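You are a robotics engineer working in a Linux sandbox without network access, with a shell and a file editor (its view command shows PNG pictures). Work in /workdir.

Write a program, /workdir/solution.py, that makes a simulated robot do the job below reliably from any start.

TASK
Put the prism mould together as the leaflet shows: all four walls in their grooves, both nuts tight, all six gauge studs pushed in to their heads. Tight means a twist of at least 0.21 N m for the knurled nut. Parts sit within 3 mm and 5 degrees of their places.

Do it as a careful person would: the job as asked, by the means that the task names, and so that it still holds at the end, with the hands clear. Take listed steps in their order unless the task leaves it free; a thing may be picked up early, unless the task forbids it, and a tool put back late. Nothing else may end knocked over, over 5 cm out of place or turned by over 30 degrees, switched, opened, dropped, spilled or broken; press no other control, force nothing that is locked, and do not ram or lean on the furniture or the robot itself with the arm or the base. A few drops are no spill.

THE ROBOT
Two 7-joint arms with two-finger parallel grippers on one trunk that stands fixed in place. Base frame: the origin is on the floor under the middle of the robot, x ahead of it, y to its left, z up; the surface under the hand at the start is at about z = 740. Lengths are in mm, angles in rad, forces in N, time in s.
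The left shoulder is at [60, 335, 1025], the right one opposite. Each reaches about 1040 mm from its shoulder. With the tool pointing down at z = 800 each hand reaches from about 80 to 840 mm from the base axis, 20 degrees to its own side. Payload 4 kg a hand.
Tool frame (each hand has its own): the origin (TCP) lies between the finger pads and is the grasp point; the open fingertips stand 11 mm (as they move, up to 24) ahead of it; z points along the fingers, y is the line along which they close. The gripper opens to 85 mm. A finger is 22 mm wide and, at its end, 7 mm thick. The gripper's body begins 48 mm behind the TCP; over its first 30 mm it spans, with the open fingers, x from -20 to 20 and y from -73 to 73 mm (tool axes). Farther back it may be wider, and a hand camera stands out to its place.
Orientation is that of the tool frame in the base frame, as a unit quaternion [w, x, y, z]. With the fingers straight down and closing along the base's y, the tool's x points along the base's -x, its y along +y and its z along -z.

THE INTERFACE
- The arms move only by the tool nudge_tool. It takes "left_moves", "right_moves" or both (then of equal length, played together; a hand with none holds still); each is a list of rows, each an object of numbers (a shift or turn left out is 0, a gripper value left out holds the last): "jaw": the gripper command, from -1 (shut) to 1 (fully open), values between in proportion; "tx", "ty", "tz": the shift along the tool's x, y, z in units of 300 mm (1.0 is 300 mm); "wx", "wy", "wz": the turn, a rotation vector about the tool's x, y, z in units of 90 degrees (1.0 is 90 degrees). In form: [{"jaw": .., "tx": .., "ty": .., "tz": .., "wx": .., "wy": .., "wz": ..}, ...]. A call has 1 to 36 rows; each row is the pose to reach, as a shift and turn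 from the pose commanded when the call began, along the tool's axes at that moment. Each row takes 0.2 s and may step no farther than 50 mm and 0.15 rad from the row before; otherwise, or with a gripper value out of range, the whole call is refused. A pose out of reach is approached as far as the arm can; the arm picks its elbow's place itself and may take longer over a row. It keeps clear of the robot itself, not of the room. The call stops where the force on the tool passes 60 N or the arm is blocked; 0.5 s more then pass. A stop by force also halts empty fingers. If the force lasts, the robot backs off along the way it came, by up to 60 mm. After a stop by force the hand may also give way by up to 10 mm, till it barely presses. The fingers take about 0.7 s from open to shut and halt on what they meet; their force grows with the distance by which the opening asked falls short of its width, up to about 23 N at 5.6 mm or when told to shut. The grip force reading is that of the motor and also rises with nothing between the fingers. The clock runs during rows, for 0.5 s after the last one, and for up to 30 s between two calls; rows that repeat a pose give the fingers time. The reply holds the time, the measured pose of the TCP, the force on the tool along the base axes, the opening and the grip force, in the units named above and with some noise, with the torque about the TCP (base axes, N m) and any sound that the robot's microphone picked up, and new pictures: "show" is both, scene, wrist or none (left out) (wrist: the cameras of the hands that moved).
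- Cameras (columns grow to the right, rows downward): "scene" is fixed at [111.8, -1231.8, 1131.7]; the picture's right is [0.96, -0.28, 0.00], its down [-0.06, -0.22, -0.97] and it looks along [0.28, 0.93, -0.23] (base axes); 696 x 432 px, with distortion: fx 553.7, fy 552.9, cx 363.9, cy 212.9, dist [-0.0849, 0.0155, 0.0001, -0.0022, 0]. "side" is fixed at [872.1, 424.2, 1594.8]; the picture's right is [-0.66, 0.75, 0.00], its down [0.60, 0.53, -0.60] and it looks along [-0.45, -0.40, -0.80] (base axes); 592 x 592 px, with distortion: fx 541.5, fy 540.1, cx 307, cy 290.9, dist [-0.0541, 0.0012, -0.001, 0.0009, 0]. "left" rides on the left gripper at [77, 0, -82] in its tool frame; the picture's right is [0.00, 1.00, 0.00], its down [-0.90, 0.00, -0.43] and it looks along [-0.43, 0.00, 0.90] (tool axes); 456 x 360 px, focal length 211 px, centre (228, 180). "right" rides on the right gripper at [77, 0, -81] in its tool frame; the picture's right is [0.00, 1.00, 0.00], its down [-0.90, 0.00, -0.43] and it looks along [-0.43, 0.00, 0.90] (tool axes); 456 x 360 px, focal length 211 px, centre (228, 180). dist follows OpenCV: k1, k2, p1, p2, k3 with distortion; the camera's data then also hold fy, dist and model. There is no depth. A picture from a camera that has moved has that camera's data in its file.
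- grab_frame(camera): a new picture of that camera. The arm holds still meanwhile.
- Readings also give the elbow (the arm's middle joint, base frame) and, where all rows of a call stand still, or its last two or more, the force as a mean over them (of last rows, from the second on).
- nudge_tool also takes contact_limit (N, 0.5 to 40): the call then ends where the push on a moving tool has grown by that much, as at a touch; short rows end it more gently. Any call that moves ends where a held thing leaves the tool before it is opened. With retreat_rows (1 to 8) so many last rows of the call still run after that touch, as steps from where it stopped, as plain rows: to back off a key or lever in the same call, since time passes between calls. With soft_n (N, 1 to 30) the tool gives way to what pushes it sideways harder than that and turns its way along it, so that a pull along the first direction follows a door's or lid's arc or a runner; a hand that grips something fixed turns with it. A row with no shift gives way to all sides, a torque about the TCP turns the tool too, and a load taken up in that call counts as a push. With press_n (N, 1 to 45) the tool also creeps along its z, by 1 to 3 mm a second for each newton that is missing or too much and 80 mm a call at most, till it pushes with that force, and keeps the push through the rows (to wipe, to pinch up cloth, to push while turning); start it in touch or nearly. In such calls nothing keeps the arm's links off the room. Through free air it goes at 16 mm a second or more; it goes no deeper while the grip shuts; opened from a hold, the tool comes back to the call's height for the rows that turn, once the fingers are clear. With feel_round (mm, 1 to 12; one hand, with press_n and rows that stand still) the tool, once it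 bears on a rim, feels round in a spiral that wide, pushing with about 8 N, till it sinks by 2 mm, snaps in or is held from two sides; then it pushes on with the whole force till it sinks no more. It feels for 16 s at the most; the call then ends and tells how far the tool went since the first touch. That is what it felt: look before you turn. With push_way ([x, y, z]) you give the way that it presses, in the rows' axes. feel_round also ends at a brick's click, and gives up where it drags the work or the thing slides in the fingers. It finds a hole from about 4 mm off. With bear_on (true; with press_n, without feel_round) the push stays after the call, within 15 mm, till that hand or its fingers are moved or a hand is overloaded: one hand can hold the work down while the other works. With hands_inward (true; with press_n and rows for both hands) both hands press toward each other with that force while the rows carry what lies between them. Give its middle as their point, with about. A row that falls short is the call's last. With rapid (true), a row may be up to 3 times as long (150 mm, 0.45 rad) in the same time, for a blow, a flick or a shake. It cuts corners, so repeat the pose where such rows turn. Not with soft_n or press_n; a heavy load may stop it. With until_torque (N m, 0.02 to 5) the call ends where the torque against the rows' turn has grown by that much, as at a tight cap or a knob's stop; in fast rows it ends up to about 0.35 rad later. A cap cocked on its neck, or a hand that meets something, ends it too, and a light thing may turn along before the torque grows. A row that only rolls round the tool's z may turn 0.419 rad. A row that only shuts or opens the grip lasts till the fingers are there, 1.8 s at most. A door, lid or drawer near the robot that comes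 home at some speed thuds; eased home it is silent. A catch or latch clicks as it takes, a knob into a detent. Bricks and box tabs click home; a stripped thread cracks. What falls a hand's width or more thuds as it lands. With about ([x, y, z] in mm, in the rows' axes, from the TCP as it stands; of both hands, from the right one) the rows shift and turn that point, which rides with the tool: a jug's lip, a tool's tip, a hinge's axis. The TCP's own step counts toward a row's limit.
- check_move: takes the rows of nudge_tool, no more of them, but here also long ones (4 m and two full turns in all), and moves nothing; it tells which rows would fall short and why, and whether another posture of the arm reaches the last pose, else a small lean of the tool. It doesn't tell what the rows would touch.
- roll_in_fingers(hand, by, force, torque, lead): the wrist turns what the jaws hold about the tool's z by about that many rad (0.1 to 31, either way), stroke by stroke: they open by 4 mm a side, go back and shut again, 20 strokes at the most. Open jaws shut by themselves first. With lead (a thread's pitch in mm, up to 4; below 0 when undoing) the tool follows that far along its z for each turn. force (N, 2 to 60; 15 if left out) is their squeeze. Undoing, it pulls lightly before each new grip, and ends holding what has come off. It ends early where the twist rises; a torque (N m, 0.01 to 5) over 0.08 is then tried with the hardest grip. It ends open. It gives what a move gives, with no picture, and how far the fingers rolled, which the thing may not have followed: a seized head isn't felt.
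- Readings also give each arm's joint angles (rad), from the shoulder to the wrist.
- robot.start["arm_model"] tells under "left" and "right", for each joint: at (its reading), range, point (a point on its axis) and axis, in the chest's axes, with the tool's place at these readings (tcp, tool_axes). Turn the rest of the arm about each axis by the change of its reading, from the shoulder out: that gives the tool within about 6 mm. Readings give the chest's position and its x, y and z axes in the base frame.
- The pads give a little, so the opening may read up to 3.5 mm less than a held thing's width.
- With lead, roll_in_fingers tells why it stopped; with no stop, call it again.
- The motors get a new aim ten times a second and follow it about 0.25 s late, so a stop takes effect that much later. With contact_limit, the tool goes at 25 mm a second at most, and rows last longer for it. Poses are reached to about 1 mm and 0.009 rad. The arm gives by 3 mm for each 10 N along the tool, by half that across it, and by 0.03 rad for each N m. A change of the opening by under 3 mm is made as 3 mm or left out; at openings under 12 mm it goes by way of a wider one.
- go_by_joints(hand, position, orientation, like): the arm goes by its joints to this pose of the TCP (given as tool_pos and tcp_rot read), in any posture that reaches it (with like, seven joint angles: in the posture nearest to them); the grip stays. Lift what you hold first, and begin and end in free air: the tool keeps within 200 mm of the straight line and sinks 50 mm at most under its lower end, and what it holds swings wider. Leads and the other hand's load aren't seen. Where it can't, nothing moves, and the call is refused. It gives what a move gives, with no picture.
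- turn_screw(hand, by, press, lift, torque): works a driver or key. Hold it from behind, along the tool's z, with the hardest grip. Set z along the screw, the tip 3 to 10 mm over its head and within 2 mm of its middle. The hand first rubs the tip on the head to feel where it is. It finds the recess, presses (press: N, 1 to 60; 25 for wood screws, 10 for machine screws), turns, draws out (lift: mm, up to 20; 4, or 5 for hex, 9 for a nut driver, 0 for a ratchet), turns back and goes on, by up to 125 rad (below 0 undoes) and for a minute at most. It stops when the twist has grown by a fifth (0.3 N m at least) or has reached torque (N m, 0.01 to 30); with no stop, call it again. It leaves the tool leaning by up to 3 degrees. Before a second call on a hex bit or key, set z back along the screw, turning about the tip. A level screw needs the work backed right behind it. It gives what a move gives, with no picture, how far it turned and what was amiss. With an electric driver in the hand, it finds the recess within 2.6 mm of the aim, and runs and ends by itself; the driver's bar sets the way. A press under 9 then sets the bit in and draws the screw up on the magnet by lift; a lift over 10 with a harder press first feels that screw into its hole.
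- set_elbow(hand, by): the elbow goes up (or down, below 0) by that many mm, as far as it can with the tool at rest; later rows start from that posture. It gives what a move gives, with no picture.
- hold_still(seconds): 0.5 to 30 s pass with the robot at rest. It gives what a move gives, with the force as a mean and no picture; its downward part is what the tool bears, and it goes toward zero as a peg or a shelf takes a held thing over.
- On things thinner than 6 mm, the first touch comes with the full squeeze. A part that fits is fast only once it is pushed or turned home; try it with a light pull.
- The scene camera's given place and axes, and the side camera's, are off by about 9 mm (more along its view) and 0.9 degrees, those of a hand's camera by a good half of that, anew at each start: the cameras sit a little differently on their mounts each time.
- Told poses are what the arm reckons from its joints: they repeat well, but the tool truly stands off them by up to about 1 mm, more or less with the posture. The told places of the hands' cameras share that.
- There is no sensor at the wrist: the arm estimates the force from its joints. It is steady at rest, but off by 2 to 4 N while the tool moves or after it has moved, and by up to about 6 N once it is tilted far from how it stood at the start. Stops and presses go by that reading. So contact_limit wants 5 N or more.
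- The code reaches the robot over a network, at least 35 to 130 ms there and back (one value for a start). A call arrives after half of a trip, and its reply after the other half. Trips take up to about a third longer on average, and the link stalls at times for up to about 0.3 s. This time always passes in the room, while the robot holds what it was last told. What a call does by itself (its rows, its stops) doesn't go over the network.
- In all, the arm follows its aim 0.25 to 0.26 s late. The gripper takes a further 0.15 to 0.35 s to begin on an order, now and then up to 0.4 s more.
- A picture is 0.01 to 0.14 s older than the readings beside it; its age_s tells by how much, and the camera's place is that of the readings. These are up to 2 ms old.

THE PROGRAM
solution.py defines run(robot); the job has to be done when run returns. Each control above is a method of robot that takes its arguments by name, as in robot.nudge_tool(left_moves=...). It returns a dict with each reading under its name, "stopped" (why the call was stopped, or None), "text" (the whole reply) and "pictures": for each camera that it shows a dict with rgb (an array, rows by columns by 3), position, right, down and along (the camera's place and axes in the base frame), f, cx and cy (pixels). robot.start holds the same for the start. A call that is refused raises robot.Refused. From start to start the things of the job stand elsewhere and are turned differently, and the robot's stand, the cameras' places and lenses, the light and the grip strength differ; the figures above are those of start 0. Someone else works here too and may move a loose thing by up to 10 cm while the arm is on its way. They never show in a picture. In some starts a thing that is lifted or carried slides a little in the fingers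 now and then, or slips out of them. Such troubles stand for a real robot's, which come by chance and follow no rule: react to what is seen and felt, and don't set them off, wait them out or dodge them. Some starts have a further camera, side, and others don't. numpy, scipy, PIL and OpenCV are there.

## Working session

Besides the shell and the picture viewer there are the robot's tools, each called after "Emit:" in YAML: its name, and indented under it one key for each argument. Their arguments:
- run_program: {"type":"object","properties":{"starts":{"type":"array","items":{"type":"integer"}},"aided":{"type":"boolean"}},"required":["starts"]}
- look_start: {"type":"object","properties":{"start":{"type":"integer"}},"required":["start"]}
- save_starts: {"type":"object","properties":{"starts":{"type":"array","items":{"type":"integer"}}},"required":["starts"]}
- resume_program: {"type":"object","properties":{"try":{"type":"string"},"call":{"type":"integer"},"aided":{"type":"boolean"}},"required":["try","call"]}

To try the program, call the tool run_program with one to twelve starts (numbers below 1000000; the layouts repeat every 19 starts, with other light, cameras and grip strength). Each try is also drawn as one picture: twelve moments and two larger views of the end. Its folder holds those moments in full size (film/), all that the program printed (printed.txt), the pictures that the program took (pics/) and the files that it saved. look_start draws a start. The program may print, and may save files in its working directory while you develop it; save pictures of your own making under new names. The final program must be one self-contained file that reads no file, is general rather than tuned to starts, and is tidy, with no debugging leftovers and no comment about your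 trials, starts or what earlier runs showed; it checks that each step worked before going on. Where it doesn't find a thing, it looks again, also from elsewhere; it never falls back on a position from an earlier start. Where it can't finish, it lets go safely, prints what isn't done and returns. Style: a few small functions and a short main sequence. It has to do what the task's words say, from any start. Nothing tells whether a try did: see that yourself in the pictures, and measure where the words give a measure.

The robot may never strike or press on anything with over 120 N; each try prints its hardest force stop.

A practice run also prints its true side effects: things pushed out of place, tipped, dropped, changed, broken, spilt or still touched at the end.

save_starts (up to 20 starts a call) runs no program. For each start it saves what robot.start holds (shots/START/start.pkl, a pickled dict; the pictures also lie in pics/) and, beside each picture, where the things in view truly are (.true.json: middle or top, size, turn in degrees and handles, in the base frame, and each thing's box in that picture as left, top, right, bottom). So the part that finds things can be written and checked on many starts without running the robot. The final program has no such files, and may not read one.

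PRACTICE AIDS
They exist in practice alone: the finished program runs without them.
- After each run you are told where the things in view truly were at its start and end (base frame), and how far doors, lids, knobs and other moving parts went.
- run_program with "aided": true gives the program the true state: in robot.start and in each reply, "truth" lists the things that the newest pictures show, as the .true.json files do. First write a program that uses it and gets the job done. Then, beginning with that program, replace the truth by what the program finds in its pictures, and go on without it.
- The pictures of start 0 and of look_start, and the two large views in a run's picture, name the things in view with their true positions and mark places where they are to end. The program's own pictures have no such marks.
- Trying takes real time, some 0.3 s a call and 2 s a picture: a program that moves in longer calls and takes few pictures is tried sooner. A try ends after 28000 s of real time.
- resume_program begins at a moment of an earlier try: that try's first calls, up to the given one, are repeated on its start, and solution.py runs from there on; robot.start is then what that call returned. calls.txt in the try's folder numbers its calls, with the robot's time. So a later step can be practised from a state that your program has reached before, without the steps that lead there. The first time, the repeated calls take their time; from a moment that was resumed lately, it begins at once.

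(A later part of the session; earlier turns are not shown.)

```bash
cd /workdir; cat build.sh; wc -l src/*; ls dev runs
```

```text
#!/bin/bash
cd /workdir
if [ $# = 0 ]; then cat src/[a-z]_*.py | grep -v '^ *note(' > solution.py; else cat src/[a-z]_*.py > solution.py; fi
for f in "$@"; do printf '\n\n' >> solution.py; cat dev/$f.py >> solution.py; done
python3 -m py_compile solution.py
  100 src/a_frames.py
  175 src/b_shapes.py
  234 src/c_vision.py
  146 src/c_w_find.py
  159 src/d_hand.py
  218 src/e_bench.py
  205 src/f_handle.py
  282 src/g_assemble.py
  192 src/h_recover.py
 1711 total
dev:
_lib.py
c1.py
c2.py
c3.py
c4.py
d1.py
d2.py
d3.py
e1.py
e2.py
g1.py
g2.py
g3.py
geo.py
h1.py
h2.py
j1.py
j2.py
k1.py
l1.py
l2.py
lib0.py
lint.py
log.py
m.py
mounts.pkl
o1.txt
o2.txt
off.py
p1.py
pl.py
r1.py
r2.py
r3.py
rd.py
res.py
resume.txt
s1.py
sheet.py
show.py
st.py
sub.py
t_all.py
t_arm.py
t_drop.py
t_first.py
t_probe.py
t_stud.py
t_survey.py
t_wall.py
truth.py
w1.py
w2.py
x.py
x_cam.pkl
x_tool.pkl

runs:
002_start0
003_start1
004_start0
004_start12
004_start14
004_start16
004_start2
004_start3
004_start4
004_start5
004_start7
004_start8
005_start0
005_start13
005_start4
006_start4
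007_start4
008_start0
008_start14
008_start3
008_start4
009_start14
010_start14
011_start14
012_start0
012_start14
012_start2
012_start3
012_start4
012_start7
013_start7
014_start1
014_start10
014_start11
014_start5
014_start6
014_start7
014_start8
014_start9
015_start0
015_start11
015_start14
015_start2
015_start3
015_start4
015_start5
015_start7
016_start2
017_start101
017_start103
017_start104
017_start105
017_start115
017_start118
017_start31
017_start32
017_start34
017_start35
017_start36
017_start37
```

```bash
cd /workdir; cat src/a_frames.py src/b_shapes.py src/c_vision.py
```

```text
"""Assembles the prism mould in the leaflet's order: end plates, nuts, walls, gauge studs.

Every part is found in the hand cameras' pictures by fitting its edges. Poses are 4x4
matrices in mm. Long parts lie along their own x axis and are gripped across their y axis.
"""
import itertools
from collections import namedtuple
from functools import cached_property, lru_cache, partial

import cv2
import numpy as np
from numpy.linalg import inv, norm
from scipy.ndimage import gaussian_filter1d
from scipy.spatial import cKDTree
from scipy.spatial.transform import Rotation

TABLE = 740.0
DEG = np.pi / 180


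class Trouble(Exception):
    """A step did not work out."""


# ---------------------------------------------------------------- frames

def frame(rotation=np.eye(3), position=(0, 0, 0)):
    pose = np.eye(4)
    pose[:3, :3], pose[:3, 3] = rotation, position
    return pose


def shift(x=0.0, y=0.0, z=0.0):
    return frame(position=(x, y, z))


def turn(axis, degrees):
    c, s = np.cos(degrees * DEG), np.sin(degrees * DEG)
    i, j = {"x": (1, 2), "y": (2, 0), "z": (0, 1)}[axis]
    pose = np.eye(4)
    pose[i, i], pose[i, j], pose[j, i], pose[j, j] = c, -s, s, c
    return pose


def twist(v):
    """The pose given by a shift (mm) and a rotation vector (rad)."""
    return frame(Rotation.from_rotvec(v[3:]).as_matrix(), v[:3])


def twist_of(pose):
    return np.r_[pose[:3, 3], Rotation.from_matrix(pose[:3, :3]).as_rotvec()]


def apart(a, b):
    """Distance (mm) and angle (degrees) between two poses."""
    v = twist_of(inv(a) @ b)
    return norm(v[:3]), norm(v[3:]) / DEG


def nearest(poses, target):
    """The pose that is turned most nearly as the target is."""
    return min(poses, key=lambda pose: apart(pose, target)[1])


def heading(position, direction):
    """The frame whose x axis points along a direction and whose y axis is level."""
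    x, y, z = direction
    return shift(*position) @ turn("z", np.arctan2(y, x) / DEG) @ turn("y", -np.arctan2(z, np.hypot(x, y)) / DEG)


def upright(pose):
    """The level frame at a pose, with its x axis turned as that of the pose."""
    return heading(pose[:3, 3], pose[:3, 0] * (1, 1, 0))


def apply(pose, points):
    return np.asarray(points, float) @ pose[:3, :3].T + pose[:3, 3]


def unit(v):
    return v / (norm(v, axis=-1, keepdims=True) + 1e-12)


def dot(a, b):
    return (a * b).sum(-1)


def cheapest(options):
    """The option whose first item, its cost, is least."""
    return min(options, key=lambda option: option[0], default=(np.inf,))


def spread(mm, degrees):
    """Standard deviations of a pose along and about its own axes."""
    return np.r_[np.array(mm, float), np.array(degrees, float) * DEG] + 1e-6


DOWN = turn("y", 180)


# ---------------------------------------------------------------- shapes

def circle(radius, corners=24):
    angles = np.arange(corners) * 2 * np.pi / corners
    return radius * np.c_[np.cos(angles), np.sin(angles)]


def rectangle(x, y):
    return np.array([(-x, -y), (x, -y), (x, y), (-x, y)], float)


def edge(a, b, face1, face2, inner, spacing):
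    """Samples of an edge: point, direction, the two faces' normals, weight off the outline."""
    count = max(1 if norm(b - a) < 9 else 6, int(norm(b - a) / spacing))
    return [np.r_[a + (b - a) * (k + 0.5) / count, unit(b - a), face1, face2, inner]
            for k in range(count)]


def prism(outline, low, high, axis=2, inner=1.0, ends=(0, 1), spacing=3.0):
    """Edge samples of a counter-clockwise outline drawn out along an axis."""
    def lift(uv, w):
        return np.roll(np.r_[uv, w], axis + 1)

    along = unit(np.roll(outline, -1, 0) - outline)
    out = np.c_[along[:, 1], -along[:, 0]]
    samples = []
    for i, a in enumerate(outline):
        b = outline[(i + 1) % len(outline)]
        for end in ends:
            w = (low, high)[end]
            samples += edge(lift(a, w), lift(b, w), lift(out[i], 0), lift((0, 0), 2 * end - 1),
                            inner, spacing)
        if out[i - 1] @ along[i] < 0:
            sharp = out[i - 1] @ out[i] < 0.9
            samples += edge(lift(a, low), lift(a, high), lift(out[i - 1], 0), lift(out[i], 0),
                            inner * sharp, spacing)
    return samples


def hole(centre, normal, radius):
    normal = np.array(normal, float)
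    u, v = np.roll(abs(normal), 1), np.roll(abs(normal), 2)
    return [np.r_[centre + radius * (c * u + s * v), c * v - s * u, normal, normal, 1.0]
            for c, s in circle(1, 10)]


class Shape:
    """A kind of thing: its colour, the axis that tells how it faces, edge samples and boxes for its bulk."""

    def __init__(self, name, colour, facing, samples, boxes, bevel=0.0):
        self.name, self.colour, self.facing, self.bevel = name, colour, facing, bevel
        self.samples = np.array(samples)
        self.points, self.boxes = self.samples[:, :3], np.array(boxes, float)
        low, high = self.boxes[0]
        self.half = -low
        grid = np.array(list(itertools.product(np.linspace(0.08, 0.92, 7), (0.3, 0.7), (0.3, 0.7))))
        self.inside = low + grid * (high - low)
        self.top = np.c_[self.inside[::2, :2], np.full(len(grid) // 2, high[2])]


GROOVES = (-75, -25, 25, 75)
GAUGE_HOLES = (-50, 0, 50)
BASE_THICKNESS = 14.0


def base_shape():
    samples = prism(rectangle(110, 105), -BASE_THICKNESS, 0, inner=0, spacing=4)
    boxes = [((-110, -105, -BASE_THICKNESS), (110, 105, 0))]
    for x, y in itertools.product((-92, 92), (-88, 88)):
        height = 55 if x * y < 0 else 20
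        boxes.append(((x - 3, y - 3, 0), (x + 3, y + 3, height)))
    return Shape("base", "dark", 2, samples, boxes, bevel=1.8)


def plate_shape():
    notches = [(x + dx, y) for x in GROOVES[::-1]
               for dx, y in ((5.4, 8), (5.4, 3.7), (-5.4, 3.7), (-5.4, 8))]
    outline = np.array([(-102, -8), (102, -8), (102, 8)] + notches + [(-102, 8)])
    samples = prism(outline, -20, 20)
    for sign in (-1, 1):
        for x in (-92, 92):
            samples += hole((x, 0, 20 * sign), (0, 0, sign), 3.3)
        for x in GAUGE_HOLES:
            samples += hole((x, 8 * sign, 0), (0, sign, 0), 3.2)
    cuts = [-102] + [x + dx for x in GROOVES for dx in (-5.4, 5.4)] + [102]
    lands = [((a, 0, -20), (b, 8, 20)) for a, b in zip(cuts[::2], cuts[1::2])]
    return Shape("end plate", "blue", 1, samples, [((-102, -8, -20), (102, 3.7, 20))] + lands, bevel=0.4)


def leaflet_shape():
    up = np.array([0, 0, 1.0])
    rules = [((x, -141, 0), (x, 115, 0)) for x in (-101, 0, 101)] + [((-202, y, 0), (202, y, 0)) for y in (-13, 115)]
    printed = [sample for a, b in np.array(rules, float) for sample in edge(a, b, up, up, 1.0, 10)]
    return Shape("leaflet", "paper", 1, prism(rectangle(210, 148.5), -2, 0, ends=(1,), spacing=10) + printed,
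                 [((-210, -148.5, -2), (210, 148.5, 0))])


BASE = base_shape()
PLATE = plate_shape()
WALL = Shape("wall", "steel", 1, prism(rectangle(83.2, 4.8), -20, 20), [((-84, -5, -20), (84, 5, 20))], bevel=0.6)
STUD = Shape("gauge stud", "brass", 0,
             prism(circle(8.08, 6), -10, 10, axis=0, spacing=2)
             + prism(circle(3, 16), 10, 33, axis=0, ends=(), spacing=2),
             [((-10, -6, -6), (10, 6, 6)), ((10, -2, -2), (35, 2, 2))])
NUT = Shape("nut", "brass", 2,
            prism(circle(13.8, 32), -5, 5) + prism(circle(8, 20), -9.7, -5, ends=(0,))
            + hole((0, 0, 5), (0, 0, 1), 3.2) + hole((0, 0, -9.7), (0, 0, -1), 3.2),
            [((-9.7, -9.7, -5), (9.7, 9.7, 5)), ((-13, -4.5, -5), (13, 4.5, 5)),
             ((-4.5, -13, -5), (4.5, 13, 5)), ((-6, -6, -9.7), (6, 6, -5))])
LEAFLET = leaflet_shape()
BARS = (PLATE, WALL)


class Thing:
    """One thing on the table: is it on the mould, does it lie in no usual way, how clearly was it seen?"""

    def __init__(self, shape, pose):
        self.shape, self.pose = shape, pose
        self.placed, self.askew, self.score = False, False, 0.0

    @property
    def at(self):
        return self.pose[:3, 3]

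    def distance(self, points):
        """How far each point is from the thing's bulk; below zero inside it."""
        local = apply(inv(self.pose), points)[:, None]
        out = np.maximum(self.shape.boxes[:, 0] - local, local - self.shape.boxes[:, 1])
        return (norm(np.maximum(out, 0), axis=2) + np.minimum(out.max(2), 0)).min(1)

    def hides(self, points, eye, margin):
        """Which points the thing, grown by the margin, covers as seen from the eye."""
        local = apply(inv(self.pose), points)[:, None]
        ray = apply(inv(self.pose), eye) - local + 1e-9
        a = (self.shape.boxes[:, 0] - margin - local) / ray
        b = (self.shape.boxes[:, 1] + margin - local) / ray
        enter, leave = np.minimum(a, b).max(2), np.maximum(a, b).min(2)
        return ((enter < leave) & (leave > 0) & (enter < 1)).any(1)


def fingertip(opening):
    """How far the fingertips stand ahead of the TCP."""
    return np.sqrt(57.15 ** 2 - (opening / 2 - 5) ** 2) - 32.5


def hand_pieces(opening):
    """The hand as tapered blocks, each between two levels of (x range, y range, z); fingers first."""
    tip, h = fingertip(opening), opening / 2
    finger = [(11, h, h + 7, tip), (11, h, h + 8, tip - 6), (11, h, h + 14, tip - 8), (11, h, h + 14, tip - 37)]
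    inner_link = [(19.5, h, h + 12, tip - 40), (19.5, 5, 22, -70)]
    outer_link = [(9, h, h + 14, tip - 35), (10, h + 5, h + 33, tip - 50), (9, 15, 73, -62), (9, 15, 68, -90)]
    pieces = [[((-x, x), (side * a, side * b), z) for x, a, b, z in pair]
              for side in (-1, 1) for link in (finger, inner_link, outer_link) for pair in zip(link, link[1:])]
    pieces.append([((-20, 20), (-20, 20), -52), ((-20, 20), (-42, 42), -85)])
    for xs, y, near, far in (((-57, 40), 38, -85, -125), ((60, 100), 16, -82, -120),
                             ((-40, 80), 50, -130, -180), ((-48, 48), 48, -180, -340)):
        pieces.append([(xs, (-y, y), near), (xs, (-y, y), far)])
    return [np.array([[[(x, y, z) for y in ys] for x in xs] for xs, ys, z in piece]) for piece in pieces]


def block_points(corners, spacing):
    """Points spread through a block given by its 2 x 2 x 2 corners."""
    for axis in range(3):
        a, b = np.take(corners, 0, axis), np.take(corners, 1, axis)
        steps = np.linspace(0, 1, 2 + int(norm(b - a, axis=-1).max() / spacing))
        corners = np.stack([a + (b - a) * s for s in steps], axis)
    return corners.reshape(-1, 3)


@lru_cache
def hand_points(opening):
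    return np.vstack([block_points(piece, 7 if piece[..., 2].min() > -45 else 28)
                      for piece in hand_pieces(opening)])


# ---------------------------------------------------------------- seeing

CAMERA_MOUNT = shift(76.8, 0, -81.5) @ turn("y", -25.47) @ turn("z", 90)
ORIENTATIONS, RIVAL_EDGES = 12, 3


class View:
    """One picture of a hand's camera."""

    def __init__(self, hand, picture):
        self.hand, self.focal = hand, picture["f"]
        self.centre = np.array([picture["cx"], picture["cy"]]) - 0.5
        axes = Rotation.from_matrix(np.c_[picture["right"], picture["down"], picture["along"]])
        self.told = frame(axes.as_matrix(), picture["position"]) @ inv(CAMERA_MOUNT)
        self.rgb = np.asarray(picture["rgb"], np.float32)
        self.free = self.beside_hand(hand.opening)

    @property
    def tool(self):
        return shift(*self.hand.bias) @ self.told

    @property
    def camera(self):
        return self.tool @ self.hand.mount

    def pixels(self, seen):
        """Pixels of points given in the camera's frame."""
        return seen[..., :2] / np.maximum(seen[..., 2:], 5) * self.focal + self.centre

    def project(self, points):
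        return self.pixels(apply(inv(self.camera), points))

    def ground(self, pixels, height):
        """Where the pixels' rays meet a level plane; far away if they do not."""
        flat = (np.asarray(pixels, float) - self.centre) / self.focal
        rays = np.c_[flat, np.ones(len(flat))] @ self.camera[:3, :3].T
        return self.camera[:3, 3] + rays * (height - self.camera[2, 3]) / np.minimum(rays[:, 2:], -0.02)

    def index(self, pixels):
        """Row and column of pixels; those outside the picture fall on its border, which is not free."""
        whole = np.clip(np.rint(pixels), 0, np.array(self.rgb.shape[1::-1]) - 1).astype(int)
        return whole[..., 1], whole[..., 0]

    def beside_hand(self, opening):
        covered = np.zeros(self.rgb.shape[:2], np.uint8)
        for piece in hand_pieces(opening + 1)[:-4]:
            corners = self.pixels(apply(inv(self.hand.mount), piece.reshape(-1, 3)))
            cv2.fillConvexPoly(covered, cv2.convexHull(np.rint(corners).astype(np.int32)), 1)
        covered[[0, -1]] = covered[:, [0, -1]] = 1
        return cv2.dilate(covered, np.ones((7, 7) if self.hand.calibrated else (17, 17))) == 0

    def silhouette(self, thing, margin):
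        """The pixels that a thing, grown by the margin, takes up."""
        covered = np.zeros(self.free.shape, np.uint8)
        for box in thing.shape.boxes:
            corners = self.project(apply(thing.pose, list(itertools.product(*(box + [[-margin], [margin]]).T))))
            cv2.fillConvexPoly(covered, cv2.convexHull(np.rint(corners).astype(np.int32)), 1)
        return cv2.dilate(covered, np.ones((5, 5))) > 0

    def unhidden(self, seen, things):
        """Which points in the camera's frame none of the things hide."""
        clear, camera = np.ones(seen.shape[:-1], bool), self.camera
        for thing in things:
            clear &= ~thing.hides(apply(camera, seen).reshape(-1, 3), camera[:3, 3], -0.5).reshape(clear.shape)
        return clear

    @cached_property
    def table_colours(self):
        grid = np.mgrid[380:740:10, -600:600:10, TABLE:TABLE + 1].reshape(3, -1).T
        where = self.index(self.project(grid))
        colours = self.rgb[where][self.free[where]]
        return 1 + (colours if len(colours) > 100 else self.rgb[self.free])

    @cached_property
    def balanced(self):
        """The picture scaled so that the table top is 1 in each colour."""
        first = self.hand.first_view.table_colours
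        tint = np.median(first / first.mean(1, keepdims=True), 0)
        return (self.rgb + 1) / np.float32(tint * np.percentile(self.table_colours.mean(1), 75))

    @cached_property
    def channels(self):
        """Lightness and stretched colour differences, which tell steel from a shadow."""
        return self.balanced @ np.float32([(100, 500, -100), (100, 0, 200), (100, -500, -100)])

    @cached_property
    def colours(self):
        rgb = cv2.GaussianBlur(self.balanced, (0, 0), 0.8)
        (red, green, blue), light = np.log(rgb).transpose(2, 0, 1), rgb.mean(2)
        warmth, yellow = red - blue, 3 * green - 2 * red - blue > -0.05
        return {"blue": warmth < -0.2, "brass": (warmth > 0.3) & yellow, "steel": (warmth > 0.018) & (warmth < 0.27),
                "dark": (abs(warmth - 0.05) < 0.2) & (light < 0.68), "paper": (warmth > 0.03) & (light > 0.6),
                "table": (abs(warmth) < 0.05) & (light > 0.65)}

    @cached_property
    def edges(self):
        """For each direction of an edge's normal, how clearly such an edge runs near each pixel."""
        smooth = cv2.GaussianBlur(self.channels, (0, 0), 0.9)
        dy, dx = np.gradient(smooth, axis=(0, 1))
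        xx, xy, yy = dot(dx, dx), dot(dx, dy), dot(dy, dy)
        angles = np.arange(ORIENTATIONS) * np.pi / ORIENTATIONS
        slopes = [np.sqrt(abs(c * c * xx + 2 * c * s * xy + s * s * yy))
                  for c, s in zip(np.cos(angles).tolist(), np.sin(angles).tolist())]
        maps = []
        for k, slope in enumerate(slopes):
            ridge = slope - np.maximum(1.3 * slopes[k - ORIENTATIONS // 2], cv2.GaussianBlur(slope, (0, 0), 2.5))
            maps.append(cv2.dilate(np.clip(ridge / 4 * 255, 0, 255).astype(np.uint8), np.ones((2, 2))))
        return np.array(maps)

    @cached_property
    def segments(self):
        images = self.channels[..., 0] * 0.7, cv2.GaussianBlur(self.channels[..., 1], (0, 0), 0.8) + 128
        found = [cv2.createLineSegmentDetector(quant=1.2).detect(np.uint8(image.clip(0, 255)))[0] for image in images]
        lines = np.vstack([np.zeros((0, 2, 2))] + [part.reshape(-1, 2, 2) for part in found if part is not None])
        return lines[self.free[self.index(lines.mean(1))] & (norm(lines[:, 0] - lines[:, 1], axis=1) > 14)]

    def edge_at(self, seen, along):
        """How clearly an edge runs along a direction at points in the camera's frame, and whether they are in view."""
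        tangent = along[..., :2] * seen[..., 2:] - seen[..., :2] * along[..., 2:]
        direction = np.rint(np.arctan2(tangent[..., 0], -tangent[..., 1]) / np.pi * ORIENTATIONS).astype(int)
        where = self.index(self.pixels(seen))
        return self.edges[(direction % ORIENTATIONS, *where)] / np.float32(255), self.free[where]

    def blobs(self, colour):
        """The middles of the patches of this colour that are about as large as a small part."""
        _, _, stats, centres = cv2.connectedComponentsWithStats(np.uint8(self.colours[colour] & self.free))
        places = self.ground(centres, TABLE + 8)
        area = stats[:, cv2.CC_STAT_AREA] * (norm(places - self.camera[:3, 3], axis=1) / self.focal) ** 2
        return centres[(area > 120) & (area < 2500) & on_table(places)]

    def find_edges(self, pixels, normals, reach):
        """How far along each normal the clearest few edges of the picture lie, and how strong they are."""
        steps = np.arange(-reach - 2, reach + 2.1, 0.25)
        lines = pixels[:, None] + steps[:, None] * normals[:, None]
        along = normals[:, None, ::-1] * (-1, 1)
        profile = sum(cv2.remap(self.channels, (lines + k * along).astype(np.float32), None, cv2.INTER_CUBIC,
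                                borderMode=cv2.BORDER_REPLICATE) for k in (-1, 0, 1))
        slope = norm(gaussian_filter1d(profile, 2.4, axis=1, order=1), axis=2) * 4 / 3
        before, peak, after = slope[:, :-2], slope[:, 1:-1], slope[:, 2:]
        strength = peak * (peak > before) * (peak >= after)
        offset = steps[1:-1] + 0.125 * (before - after) / np.minimum(before - 2 * peak + after, -1e-6)
        best = np.arange(len(pixels))[:, None], np.argsort(-strength, axis=1)[:, :RIVAL_EDGES]
        return offset[best].clip(-99, 99), strength[best]


def visible_edges(thing, view, others):
    """The thing's edge samples that the view shows: points, outward normals in the picture,
    weights, and whether they lie on the outline."""
    samples, eye = thing.shape.samples, view.camera[:3, 3]
    point, along, face1, face2 = (samples[:, k:k + 3] for k in (0, 3, 6, 9))
    ray = unit(apply(inv(thing.pose), eye) - point)
    outline = (dot(ray, face1) > 0) != (dot(ray, face2) > 0)
    weight = np.where(outline, 1, 0.7 * samples[:, 12] * (dot(ray, face1) > 0))
    out = unit(np.cross(along, ray))
    out *= np.where(dot(out, face1 + face2) < 0, -1, 1)[:, None]
    point = point - out * (thing.shape.bevel * outline * np.maximum(dot(out, face1 + face2) - 1, 0))[:, None]
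    points = apply(thing.pose, point)
    pixels = view.project(points)
    tangent = unit(view.project(apply(thing.pose, point + 0.1 * along)) - pixels)
    normals = tangent[:, ::-1] * (-1, 1)
    normals *= np.sign(dot(normals, view.project(apply(thing.pose, point + 0.1 * out)) - pixels))[:, None]
    keep = (weight > 0) & view.free[view.index(pixels)] & (abs(dot(along, ray)) < 0.97)
    keep[keep] = ~thing.hides(points[keep], eye, -0.25 - thing.shape.bevel)
    for other in others:
        if other is not thing:
            keep[keep] = ~other.hides(points[keep], eye, 0.0)
    points, pixels, normals, weight, outline = (a[keep] for a in (points, pixels, normals, weight, outline))
    gaps = pixels[:, None] - pixels
    across, sideways = abs(dot(gaps, normals[:, None])), norm(gaps, axis=2)
    crowded = ((across > 0.5) & (across < 3) & (sideways < 3 * across) & (abs(normals @ normals.T) > 0.95)).any(1)
    return points, normals, weight * np.where(crowded, 0.3 * outline, 1), outline


def measure_edges(things, view, others, reach):
    """For the things' edge samples in a view: how far off the picture's edges lie, how clear they are,
    the samples' weights, points and normals, and whether they lie on the outline."""
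    points, normals, weight, outline = map(np.concatenate, zip(
        *(visible_edges(thing, view, [*things, *others]) for thing in things)))
    offset = strength = np.zeros((0, RIVAL_EDGES))
    if len(points):
        offset, strength = view.find_edges(view.project(points), normals, reach)
    return offset, np.clip((strength - 3) / 9, 0, 1) * np.sqrt((strength + 1) / (strength[:, :1] + 1)), \
        weight, points, normals, outline


def edge_slopes(body, view, points, normals, outline):
    """How the edges move in the picture with the body's pose, the camera's mount and the glow round outlines."""
    to_camera, local = inv(view.camera) @ body, apply(inv(body), points)
    seen = apply(to_camera, local)
    slope = np.c_[normals, -dot(normals, seen[:, :2]) / seen[:, 2]] * view.focal / seen[:, 2:]
    turned = slope @ to_camera[:3, :3]
    return np.c_[turned, np.cross(local, turned), -slope, -np.cross(seen, slope), outline]


def best_step(slopes, offset, clarity, weight, state, reach):
    """The step that brings most samples onto edges, tried from several beginnings, and the share found.
    Steps and state are in units of the expected spread."""
    unity = np.eye(len(state))
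    scatter = np.linalg.cholesky(inv(unity + slopes.T @ slopes / (len(slopes) + 1) * (3 / reach) ** 2))
    steps = np.random.default_rng(0).normal(size=(int(6 * reach) if reach > 2 else 1, len(state))) @ scatter.T
    steps[0] = 0
    for width in np.geomspace(0.6 + 0.3 * reach, 0.4 + 0.08 * reach, 7):
        error = offset - (steps @ slopes.T)[..., None]
        nearness = 1 / (1 + (error / width) ** 2)
        merit = clarity * nearness
        trust = weight[:, None] * merit * nearness * (merit == merit.max(2, keepdims=True)) / 0.7 ** 2
        steps += np.linalg.solve((slopes.T * trust.sum(2)[:, None]) @ slopes + unity,
                                 (dot(trust, error) @ slopes - state - steps)[..., None])[..., 0]
    best = np.argmax(merit.max(2) @ weight - dot(state + steps, state + steps))
    found = (np.minimum(2 * clarity, 1) * (abs(error[best]) < 0.9)).max(1)
    return steps[best], found @ weight / (weight.sum() + 8)


def fit(things, views, sigma, about=None, others=(), reaches=(4, 2, 1.3), mount_sigma=None):
    """Move the things, as one body, till their edges fall on those in the pictures.

    sigma says how far they may be off along and about the axes of the frame `about`. With
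    mount_sigma the camera's mount is fitted too. Returns the share of the edges that were found.
    """
    hand = views[0].hand
    about = upright(things[0].pose) if about is None else about
    local, mount = [inv(about) @ thing.pose for thing in things], hand.mount
    prior = np.r_[sigma, np.zeros(6) if mount_sigma is None else mount_sigma, 0.25]
    state, body = np.zeros(13), about
    for reach in reaches:
        measured = [measure_edges(things, view, others, reach) for view in views]
        slopes = np.vstack([edge_slopes(body, view, *m[3:]) for view, m in zip(views, measured)]) * prior
        offset, clarity, weight = (np.concatenate([m[k] for m in measured]) for k in range(3))
        step, share = best_step(slopes, offset - slopes[:, 12:] * state[12], clarity, weight, state, reach)
        state += step
        body, hand.mount = about @ twist(state[:6] * prior[:6]), mount @ twist(state[6:12] * prior[6:12])
        for thing, pose in zip(things, local):
            thing.pose = body @ pose
    return share
```

```bash
cd /workdir; cat src/c_w_find.py src/d_hand.py
```

```text
# ---------------------------------------------------------------- finding

REST_PLAY = spread((5, 4, 0.2), (0, 0, 6))
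HEIGHTS = TABLE + np.arange(2, 100, 2.5)
CLEAR_SIGHT = 0.64


def on_table(points):
    return (points[..., 0] > 230) & (points[..., 0] < 1000) & (abs(points[..., 1]) < 750)


def likeness(shape, poses, views, count=130, others=()):
    """For each pose, how well the pictures show the shape's edges and colour there (0 to 1)."""
    samples = shape.samples[np.random.default_rng(0).permutation(len(shape.samples))[:count]].astype(np.float32)
    point, along, face1, face2 = (samples[:, k:k + 3] for k in (0, 3, 6, 9))
    sums = np.zeros((4, len(poses)))
    for view, first in itertools.product(views, range(0, len(poses), 1000)):
        relative = (inv(view.camera) @ poses[first:first + 1000]).astype(np.float32)
        rotation, origin = relative[:, :3, :3].transpose(0, 2, 1), relative[:, None, :3, 3]
        eye = -(rotation @ relative[:, :3, 3:])[..., 0]
        front1, front2 = eye @ face1.T > dot(point, face1), eye @ face2.T > dot(point, face2)
        seen, top = point @ rotation + origin, shape.top @ rotation + origin
        edges, free = view.edge_at(seen, along @ rotation)
        weight = np.where(front1 != front2, 1, 0.5 * samples[:, 12] * front1) * free * view.unhidden(seen, others)
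        inside = view.index(view.pixels(top))
        shown = view.free[inside] & view.unhidden(top, others)
        nearness = (300 / np.maximum(origin[:, 0, 2], 200)) ** 2
        sums[:, first:first + 1000] += nearness * np.array([
            dot(weight, edges), weight.sum(1), (view.colours[shape.colour][inside] & shown).sum(1), shown.sum(1)])
    return sums[0] / (sums[1] + 0.03 * count) * np.minimum(1, 1.5 * sums[2] / (sums[3] + 0.5))


def likeliest(shape, poses, views, count):
    poses = np.reshape(poses, (-1, 4, 4))
    return poses[np.argsort(-likeness(shape, poses, views, 60))[:count]]


def along_line(shape, a, b):
    """Frames on the line from a to b at which the middle of a long edge may lie."""
    length, line = norm(b - a), heading((a + b) / 2, b - a)
    if not (0.5 * shape.half[0] < length < 2.2 * shape.half[0] and on_table(a) and on_table(b)):
        return []
    play = max(shape.half[0] - length / 2, 0) + 3
    return [line @ shift(slide) for slide in np.linspace(-play, play, 2 + int(play / 2.5))]


def resting_guesses(shape, rest, view):
    """Poses of a thing at rest: on each patch of brass, or with a long edge on a line of the picture."""
    if shape.colour == "brass":
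        turned = np.array([turn("z", yaw) @ rest for yaw in range(0, 360, 360 if shape is NUT else 10)])
        return [pose for x, y, _ in view.ground(view.blobs("brass"), rest[2, 3]) for pose in shift(x, y) @ turned]
    poses, (low, high) = [], (shape.boxes[0, 0], np.maximum(shape.boxes[0, 1], shape.half * (1, 1, 0)))
    for _, y, z in apply(rest, [(0, y, z) for y in (low[1], high[1]) for z in (low[2], high[2])]):
        from_edge = np.array([turn("z", way) @ shift(0, -y, -z) @ rest for way in (0, 180)])
        for a, b in view.ground(view.segments.reshape(-1, 2), z).reshape(-1, 2, 3):
            poses += [pose for middle in along_line(shape, a, b) for pose in middle @ from_edge]
    return poses


def line_in_space(segment, view, views):
    """Of the lines that look like a segment of one view, the ends of the one that all views show best."""
    ends = np.stack([view.ground(segment, z) for z in HEIGHTS], 1).astype(np.float32)
    a, b = np.repeat(ends[0], len(HEIGHTS), 0)[:, None], np.tile(ends[1], (len(HEIGHTS), 1))[:, None]
    points = a + np.linspace(0.05, 0.95, 8)[:, None] * (b - a)
    support = sum(dot(*other.edge_at(apply(inv(other.camera), points), (b - a) @ other.camera[:3, :3]))
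                  for other in views)
    return a[support.argmax(), 0], b[support.argmax(), 0]


def fallen_bar_guesses(shape, view, views, others):
    """Poses of a bar at any slope and roll, with a long edge on a line that belongs to no known thing."""
    from_edge = np.array([turn("z", way) @ turn("x", roll) @ shift(0, y, -shape.half[2]) for way in (0, 180)
                          for roll in np.arange(0, 360, 7.5) for y in (-shape.half[1], shape.half[1])])
    poses = []
    for segment in view.segments[norm(view.segments[:, 0] - view.segments[:, 1], axis=1) > 22]:
        a, b = line_in_space(segment, view, views)
        middles = along_line(shape, a, b)
        if middles and all(other.distance(np.array([a, b])).max() > 3 for other in others):
            line = heading((a + b) / 2, b - a)
            rolls = inv(line) @ likeliest(shape, line @ from_edge, views, 6)
            poses += list(likeliest(shape, [middle @ rolls for middle in middles], views, 12))
    return poses


def fallen_brass_guesses(shape, view, views, others):
    """Poses of a small part turned in any way, at the height where all views show a patch of brass."""
    turns = np.array([heading((0, 0, 0), (np.cos(yaw), np.sin(yaw), np.tan(slope))) @ turn("y", 90 * (shape is NUT))
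                      for slope in np.arange(-90, 91, 15) * DEG
                      for yaw in np.arange(0, 360, 10 / max(np.cos(slope), 0.01)) * DEG])
    depths = [cv2.distanceTransform(np.uint8(other.colours["brass"]), cv2.DIST_L2, 3) for other in views]
    poses = []
    for blob in view.blobs("brass"):
        points = np.vstack([view.ground([blob], z) for z in HEIGHTS])
        support = sum(np.sqrt(depth[other.index(other.project(points))]) for other, depth in zip(views, depths))
        points = points[np.argsort(-support)[:4]]
        if all(other.distance(points[:1])[0] > 1 for other in others):
            poses += list(likeliest(shape, [shift(*point) @ turns for point in points], views, 100))
    return poses


def askew_play(shape):
    return spread((3, 3, 3), (6, 3, 3) if shape in BARS else (15, 15, 15))


def best_fits(shape, poses, views, others, sigma, tries, reaches=(3, 2, 1.3)):
    """Fit the likeliest of the poses that differ from each other; the clearest things come first."""
    poses = np.reshape(poses, (-1, 4, 4))
    scores, things = likeness(shape, poses, views), []
    while len(things) < tries and len(poses) and scores.max() > 0.2:
        thing = Thing(shape, poses[scores.argmax()])
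        offsets = inv(thing.pose) @ poses
        facing = offsets[:, shape.facing, shape.facing]
        alike = (norm(offsets[:, :3, 3] / (3, 1, 1), axis=1) < 5) & ((abs(facing) if shape is WALL else facing) > 0.9)
        poses, scores = poses[~alike], scores[~alike]
        share = fit([thing], views, sigma, thing.pose if sigma[3] > DEG else None, others, reaches)
        thing.score = np.sqrt(share * likeness(shape, thing.pose[None], views, 600, others)[0])
        things.append(thing)
    found = []
    for thing in sorted(things, key=lambda thing: -thing.score):
        body = apply(thing.pose, shape.inside)
        if body[:, 2].min() > TABLE and all(other.distance(body).min() > -0.5 for other in [*found, *others]):
            found.append(thing)
    return found


def find(shape, rests, views, count, others=(), least=CLEAR_SIGHT):
    """Up to `count` things of this shape that lie in one of the given ways, the clearest first."""
    poses = [pose for view in views for pose in likeliest(
        shape, [guess for rest in rests for guess in resting_guesses(shape, rest, view)], [view], 400)]
    things = best_fits(shape, poses, views, others, REST_PLAY, 3 * count + 3) if count else []
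    return [thing for thing in things if thing.score > least][:count]


def find_near(shape, poses, views, others, sigma):
    """The thing that the pictures show at or beside one of the poses, if there is one."""
    nearby = [shift(x, y) @ pose for pose in poses for x, y in itertools.product(range(-8, 9, 2), repeat=2)]
    return best_fits(shape, nearby, views, others, sigma, 4)[:1]


def find_fallen(shape, views, others):
    """Things of this shape that lie in any way at all, the clearest first."""
    guesses = fallen_bar_guesses if shape in BARS else fallen_brass_guesses
    poses = [pose for view in views for pose in guesses(shape, view, views, others)]
    return best_fits(shape, poses, views, others, askew_play(shape), 16, (5, 3, 2, 1.3))
# ---------------------------------------------------------------- arms

UPPER_ARM, FOREARM, WRIST_TO_TCP, LONGEST_SPAN = 420.8, 314.3, 309.5, 728.0
FULL_OPENING, EMPTY = 85.0, 2.5


def split_turn(pose):
    """A tool's orientation as a yaw (degrees) and a lean from straight down (rotation vector)."""
    axis = np.cross((0, 0, -1), pose[:3, 2])
    lean = unit(axis) * np.arccos(np.clip(-pose[2, 2], -1, 1))
    upright = Rotation.from_rotvec(-lean).as_matrix() @ pose[:3, :3]
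    return np.arctan2(-upright[1, 0], -upright[0, 0]) / DEG, lean


def tool_pose(position, yaw, lean=(0, 0, 0)):
    return twist(np.r_[position, lean]) @ turn("z", yaw) @ DOWN


def between(a, b, mm=40.0, radians=0.13, windings=0, ease=False):
    """Poses from a to b in a straight line, in steps no longer than those given."""
    (yaw_a, lean_a), (yaw_b, lean_b) = split_turn(a), split_turn(b)
    swing = (yaw_b - yaw_a + 180) % 360 - 180 + 360 * windings
    count = max(norm(b[:3, 3] - a[:3, 3]) / mm, (abs(swing) * DEG + norm(lean_b - lean_a)) / radians)
    steps = np.ones(max(1, int(np.ceil(count))))
    if ease and len(steps) > 1:
        steps = np.r_[0.4, steps, 0.4]
    return [tool_pose(a[:3, 3] + s * (b[:3, 3] - a[:3, 3]), yaw_a + s * swing, lean_a + s * (lean_b - lean_a))
            for s in np.cumsum(steps) / steps.sum()]


class Hand:
    """One arm with its gripper and camera."""

    def __init__(self, robot, side):
        self.robot, self.side = robot, side
        self.sign = 1 if side == "left" else -1
        self.shoulder = np.add(robot.start["chest position"], robot.start["arm_model"][side]["point"][1])
        self.reply = robot.start
        self.mount, self.bias, self.calibrated = CAMERA_MOUNT, np.zeros(3), False
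        self.offsets = []
        self.held = self.grip = None
        self.first_view = self.view()
        self.aim = self.pose

    def read(self, name):
        return np.array(self.reply[f"{self.side}_{name}"])

    def told_pose(self):
        w, x, y, z = self.read("tcp_rot")
        return frame(Rotation.from_quat([x, y, z, w]).as_matrix(), self.read("tool_pos"))

    @property
    def pose(self):
        """The tool's pose, made to agree with the told places of its camera."""
        told, offset = self.told_pose(), np.mean(self.offsets[-12:], 0)
        return frame(twist(offset)[:3, :3] @ told[:3, :3], told[:3, 3] + offset[:3] + self.bias)

    @property
    def opening(self):
        return float(self.read("grip_width"))

    def view(self):
        view, told = View(self, self.reply["pictures"][self.side]), self.told_pose()
        self.offsets.append(twist_of(frame(view.told[:3, :3] @ told[:3, :3].T, view.told[:3, 3] - told[:3, 3])))
        return view

    def nudge(self, steps, opening=None, **options):
        """Play poses given relative to the tool; tells whether they ran without a stop."""
        rows = []
        for step in steps:
            v = twist_of(step) / np.repeat([300, np.pi / 2], 3)
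            rows.append(dict(zip(("tx", "ty", "tz", "wx", "wy", "wz"), v.tolist())))
            if opening is not None:
                rows[-1]["jaw"] = float(np.clip(2 * opening / FULL_OPENING - 1, -1, 1))
        self.reply = self.robot.nudge_tool(**{f"{self.side}_moves": rows}, **options)
        self.track(self.aim @ steps[-1])
        if self.held and self.opening < EMPTY:
            raise Trouble(f"the {self.release().shape.name} slipped out")
        return not self.reply["stopped"]

    def release(self):
        """Note that the hand holds nothing now; gives what it held."""
        part, self.held = self.held, None
        if part:
            part.pose = self.pose @ inv(self.grip)
        return part

    def track(self, aim):
        """Keep a smoothed estimate of the commanded pose, which the arm follows in coarse steps."""
        distance, angle = apart(aim, self.pose)
        if distance > 3 or angle > 1.2 or self.reply["stopped"]:
            self.aim = self.pose
        else:
            self.aim = aim @ twist(twist_of(inv(aim) @ self.pose) * np.repeat([0.4, 0.2], 3))

    def look(self):
        self.nudge([np.eye(4)], show="wrist")
        return self.view()

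    def set_opening(self, opening):
        self.nudge([np.eye(4)] * 2, opening)

    def follow(self, path, opening=None, **options):
        """Go through poses given in the base frame; tells whether the last one was reached."""
        for chunk in np.array_split(path, -(-len(path) // 36)):
            if not self.nudge(inv(self.aim) @ chunk, opening, **options):
                return False
            distance, angle = apart(self.pose, chunk[-1])
            if distance > 6 or angle > 3:
                return False
        return True

    def move(self, target, mm=40.0, radians=0.13, **options):
        return self.follow(between(self.aim, target, mm, radians, ease=True), **options)

    def within_reach(self, pose):
        """The pose, leaned away from the shoulder as far as it takes to reach it."""
        outward = np.cross((0, 0, -1), unit(np.r_[(pose[:3, 3] - self.shoulder)[:2], 0]))
        for lean in np.arange(0, 45, 0.5):
            leaned = frame(twist(np.r_[0, 0, 0, outward * lean * DEG])[:3, :3] @ pose[:3, :3], pose[:3, 3])
            if self.posture(leaned)[0] < LONGEST_SPAN:
                break
        return leaned

    def posture(self, pose):
        """With the elbow up: the shoulder's distance to the wrist, the wrist's bend and its spin."""
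        axis = pose[:3, 2]
        span = pose[:3, 3] - WRIST_TO_TCP * axis - self.shoulder
        length = norm(span)
        along = span / length
        up = unit(np.array([0, 0, 1.0]) - along * along[2])
        cosine = np.clip((length ** 2 + FOREARM ** 2 - UPPER_ARM ** 2) / (2 * length * FOREARM), -1, 1)
        forearm = along * cosine - up * np.sqrt(1 - cosine ** 2)
        spin = np.arctan2(forearm @ pose[:3, 1], forearm @ pose[:3, 0])
        return length, np.arccos(forearm @ axis), -spin

    def strain(self, pose):
        """How awkward a pose is for the arm: 0 is easy, infinite is out of reach."""
        length, bend, spin = self.posture(pose)
        if not 270 < length < LONGEST_SPAN + 8 or not 0.25 < bend < 1.95 or abs(spin) > 2.88:
            return np.inf
        return (max(0, length - 690) / 12 + 20 * (length > LONGEST_SPAN)
                + max(0, abs(spin) - 2.5) * 4 + max(0, bend - 1.8) * 10)

    def sweep(self, corners):
        """A path through the poses that turns the way round which the last joint allows."""
        spin = self.sign * self.read("joint angles")[6]
        path, here = [], self.aim
        for corner in corners:
            options = []
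            for windings in (0, -1, 1):
                leg = between(here, corner, windings=windings, ease=True)
                spins = np.unwrap([spin] + [self.posture(pose)[2] for pose in [here] + leg])
                options.append((abs(spins[-1]), spins[-1], leg))
            _, spin, leg = min(options, key=lambda option: option[0])
            path, here = path + leg, corner
        return path
```

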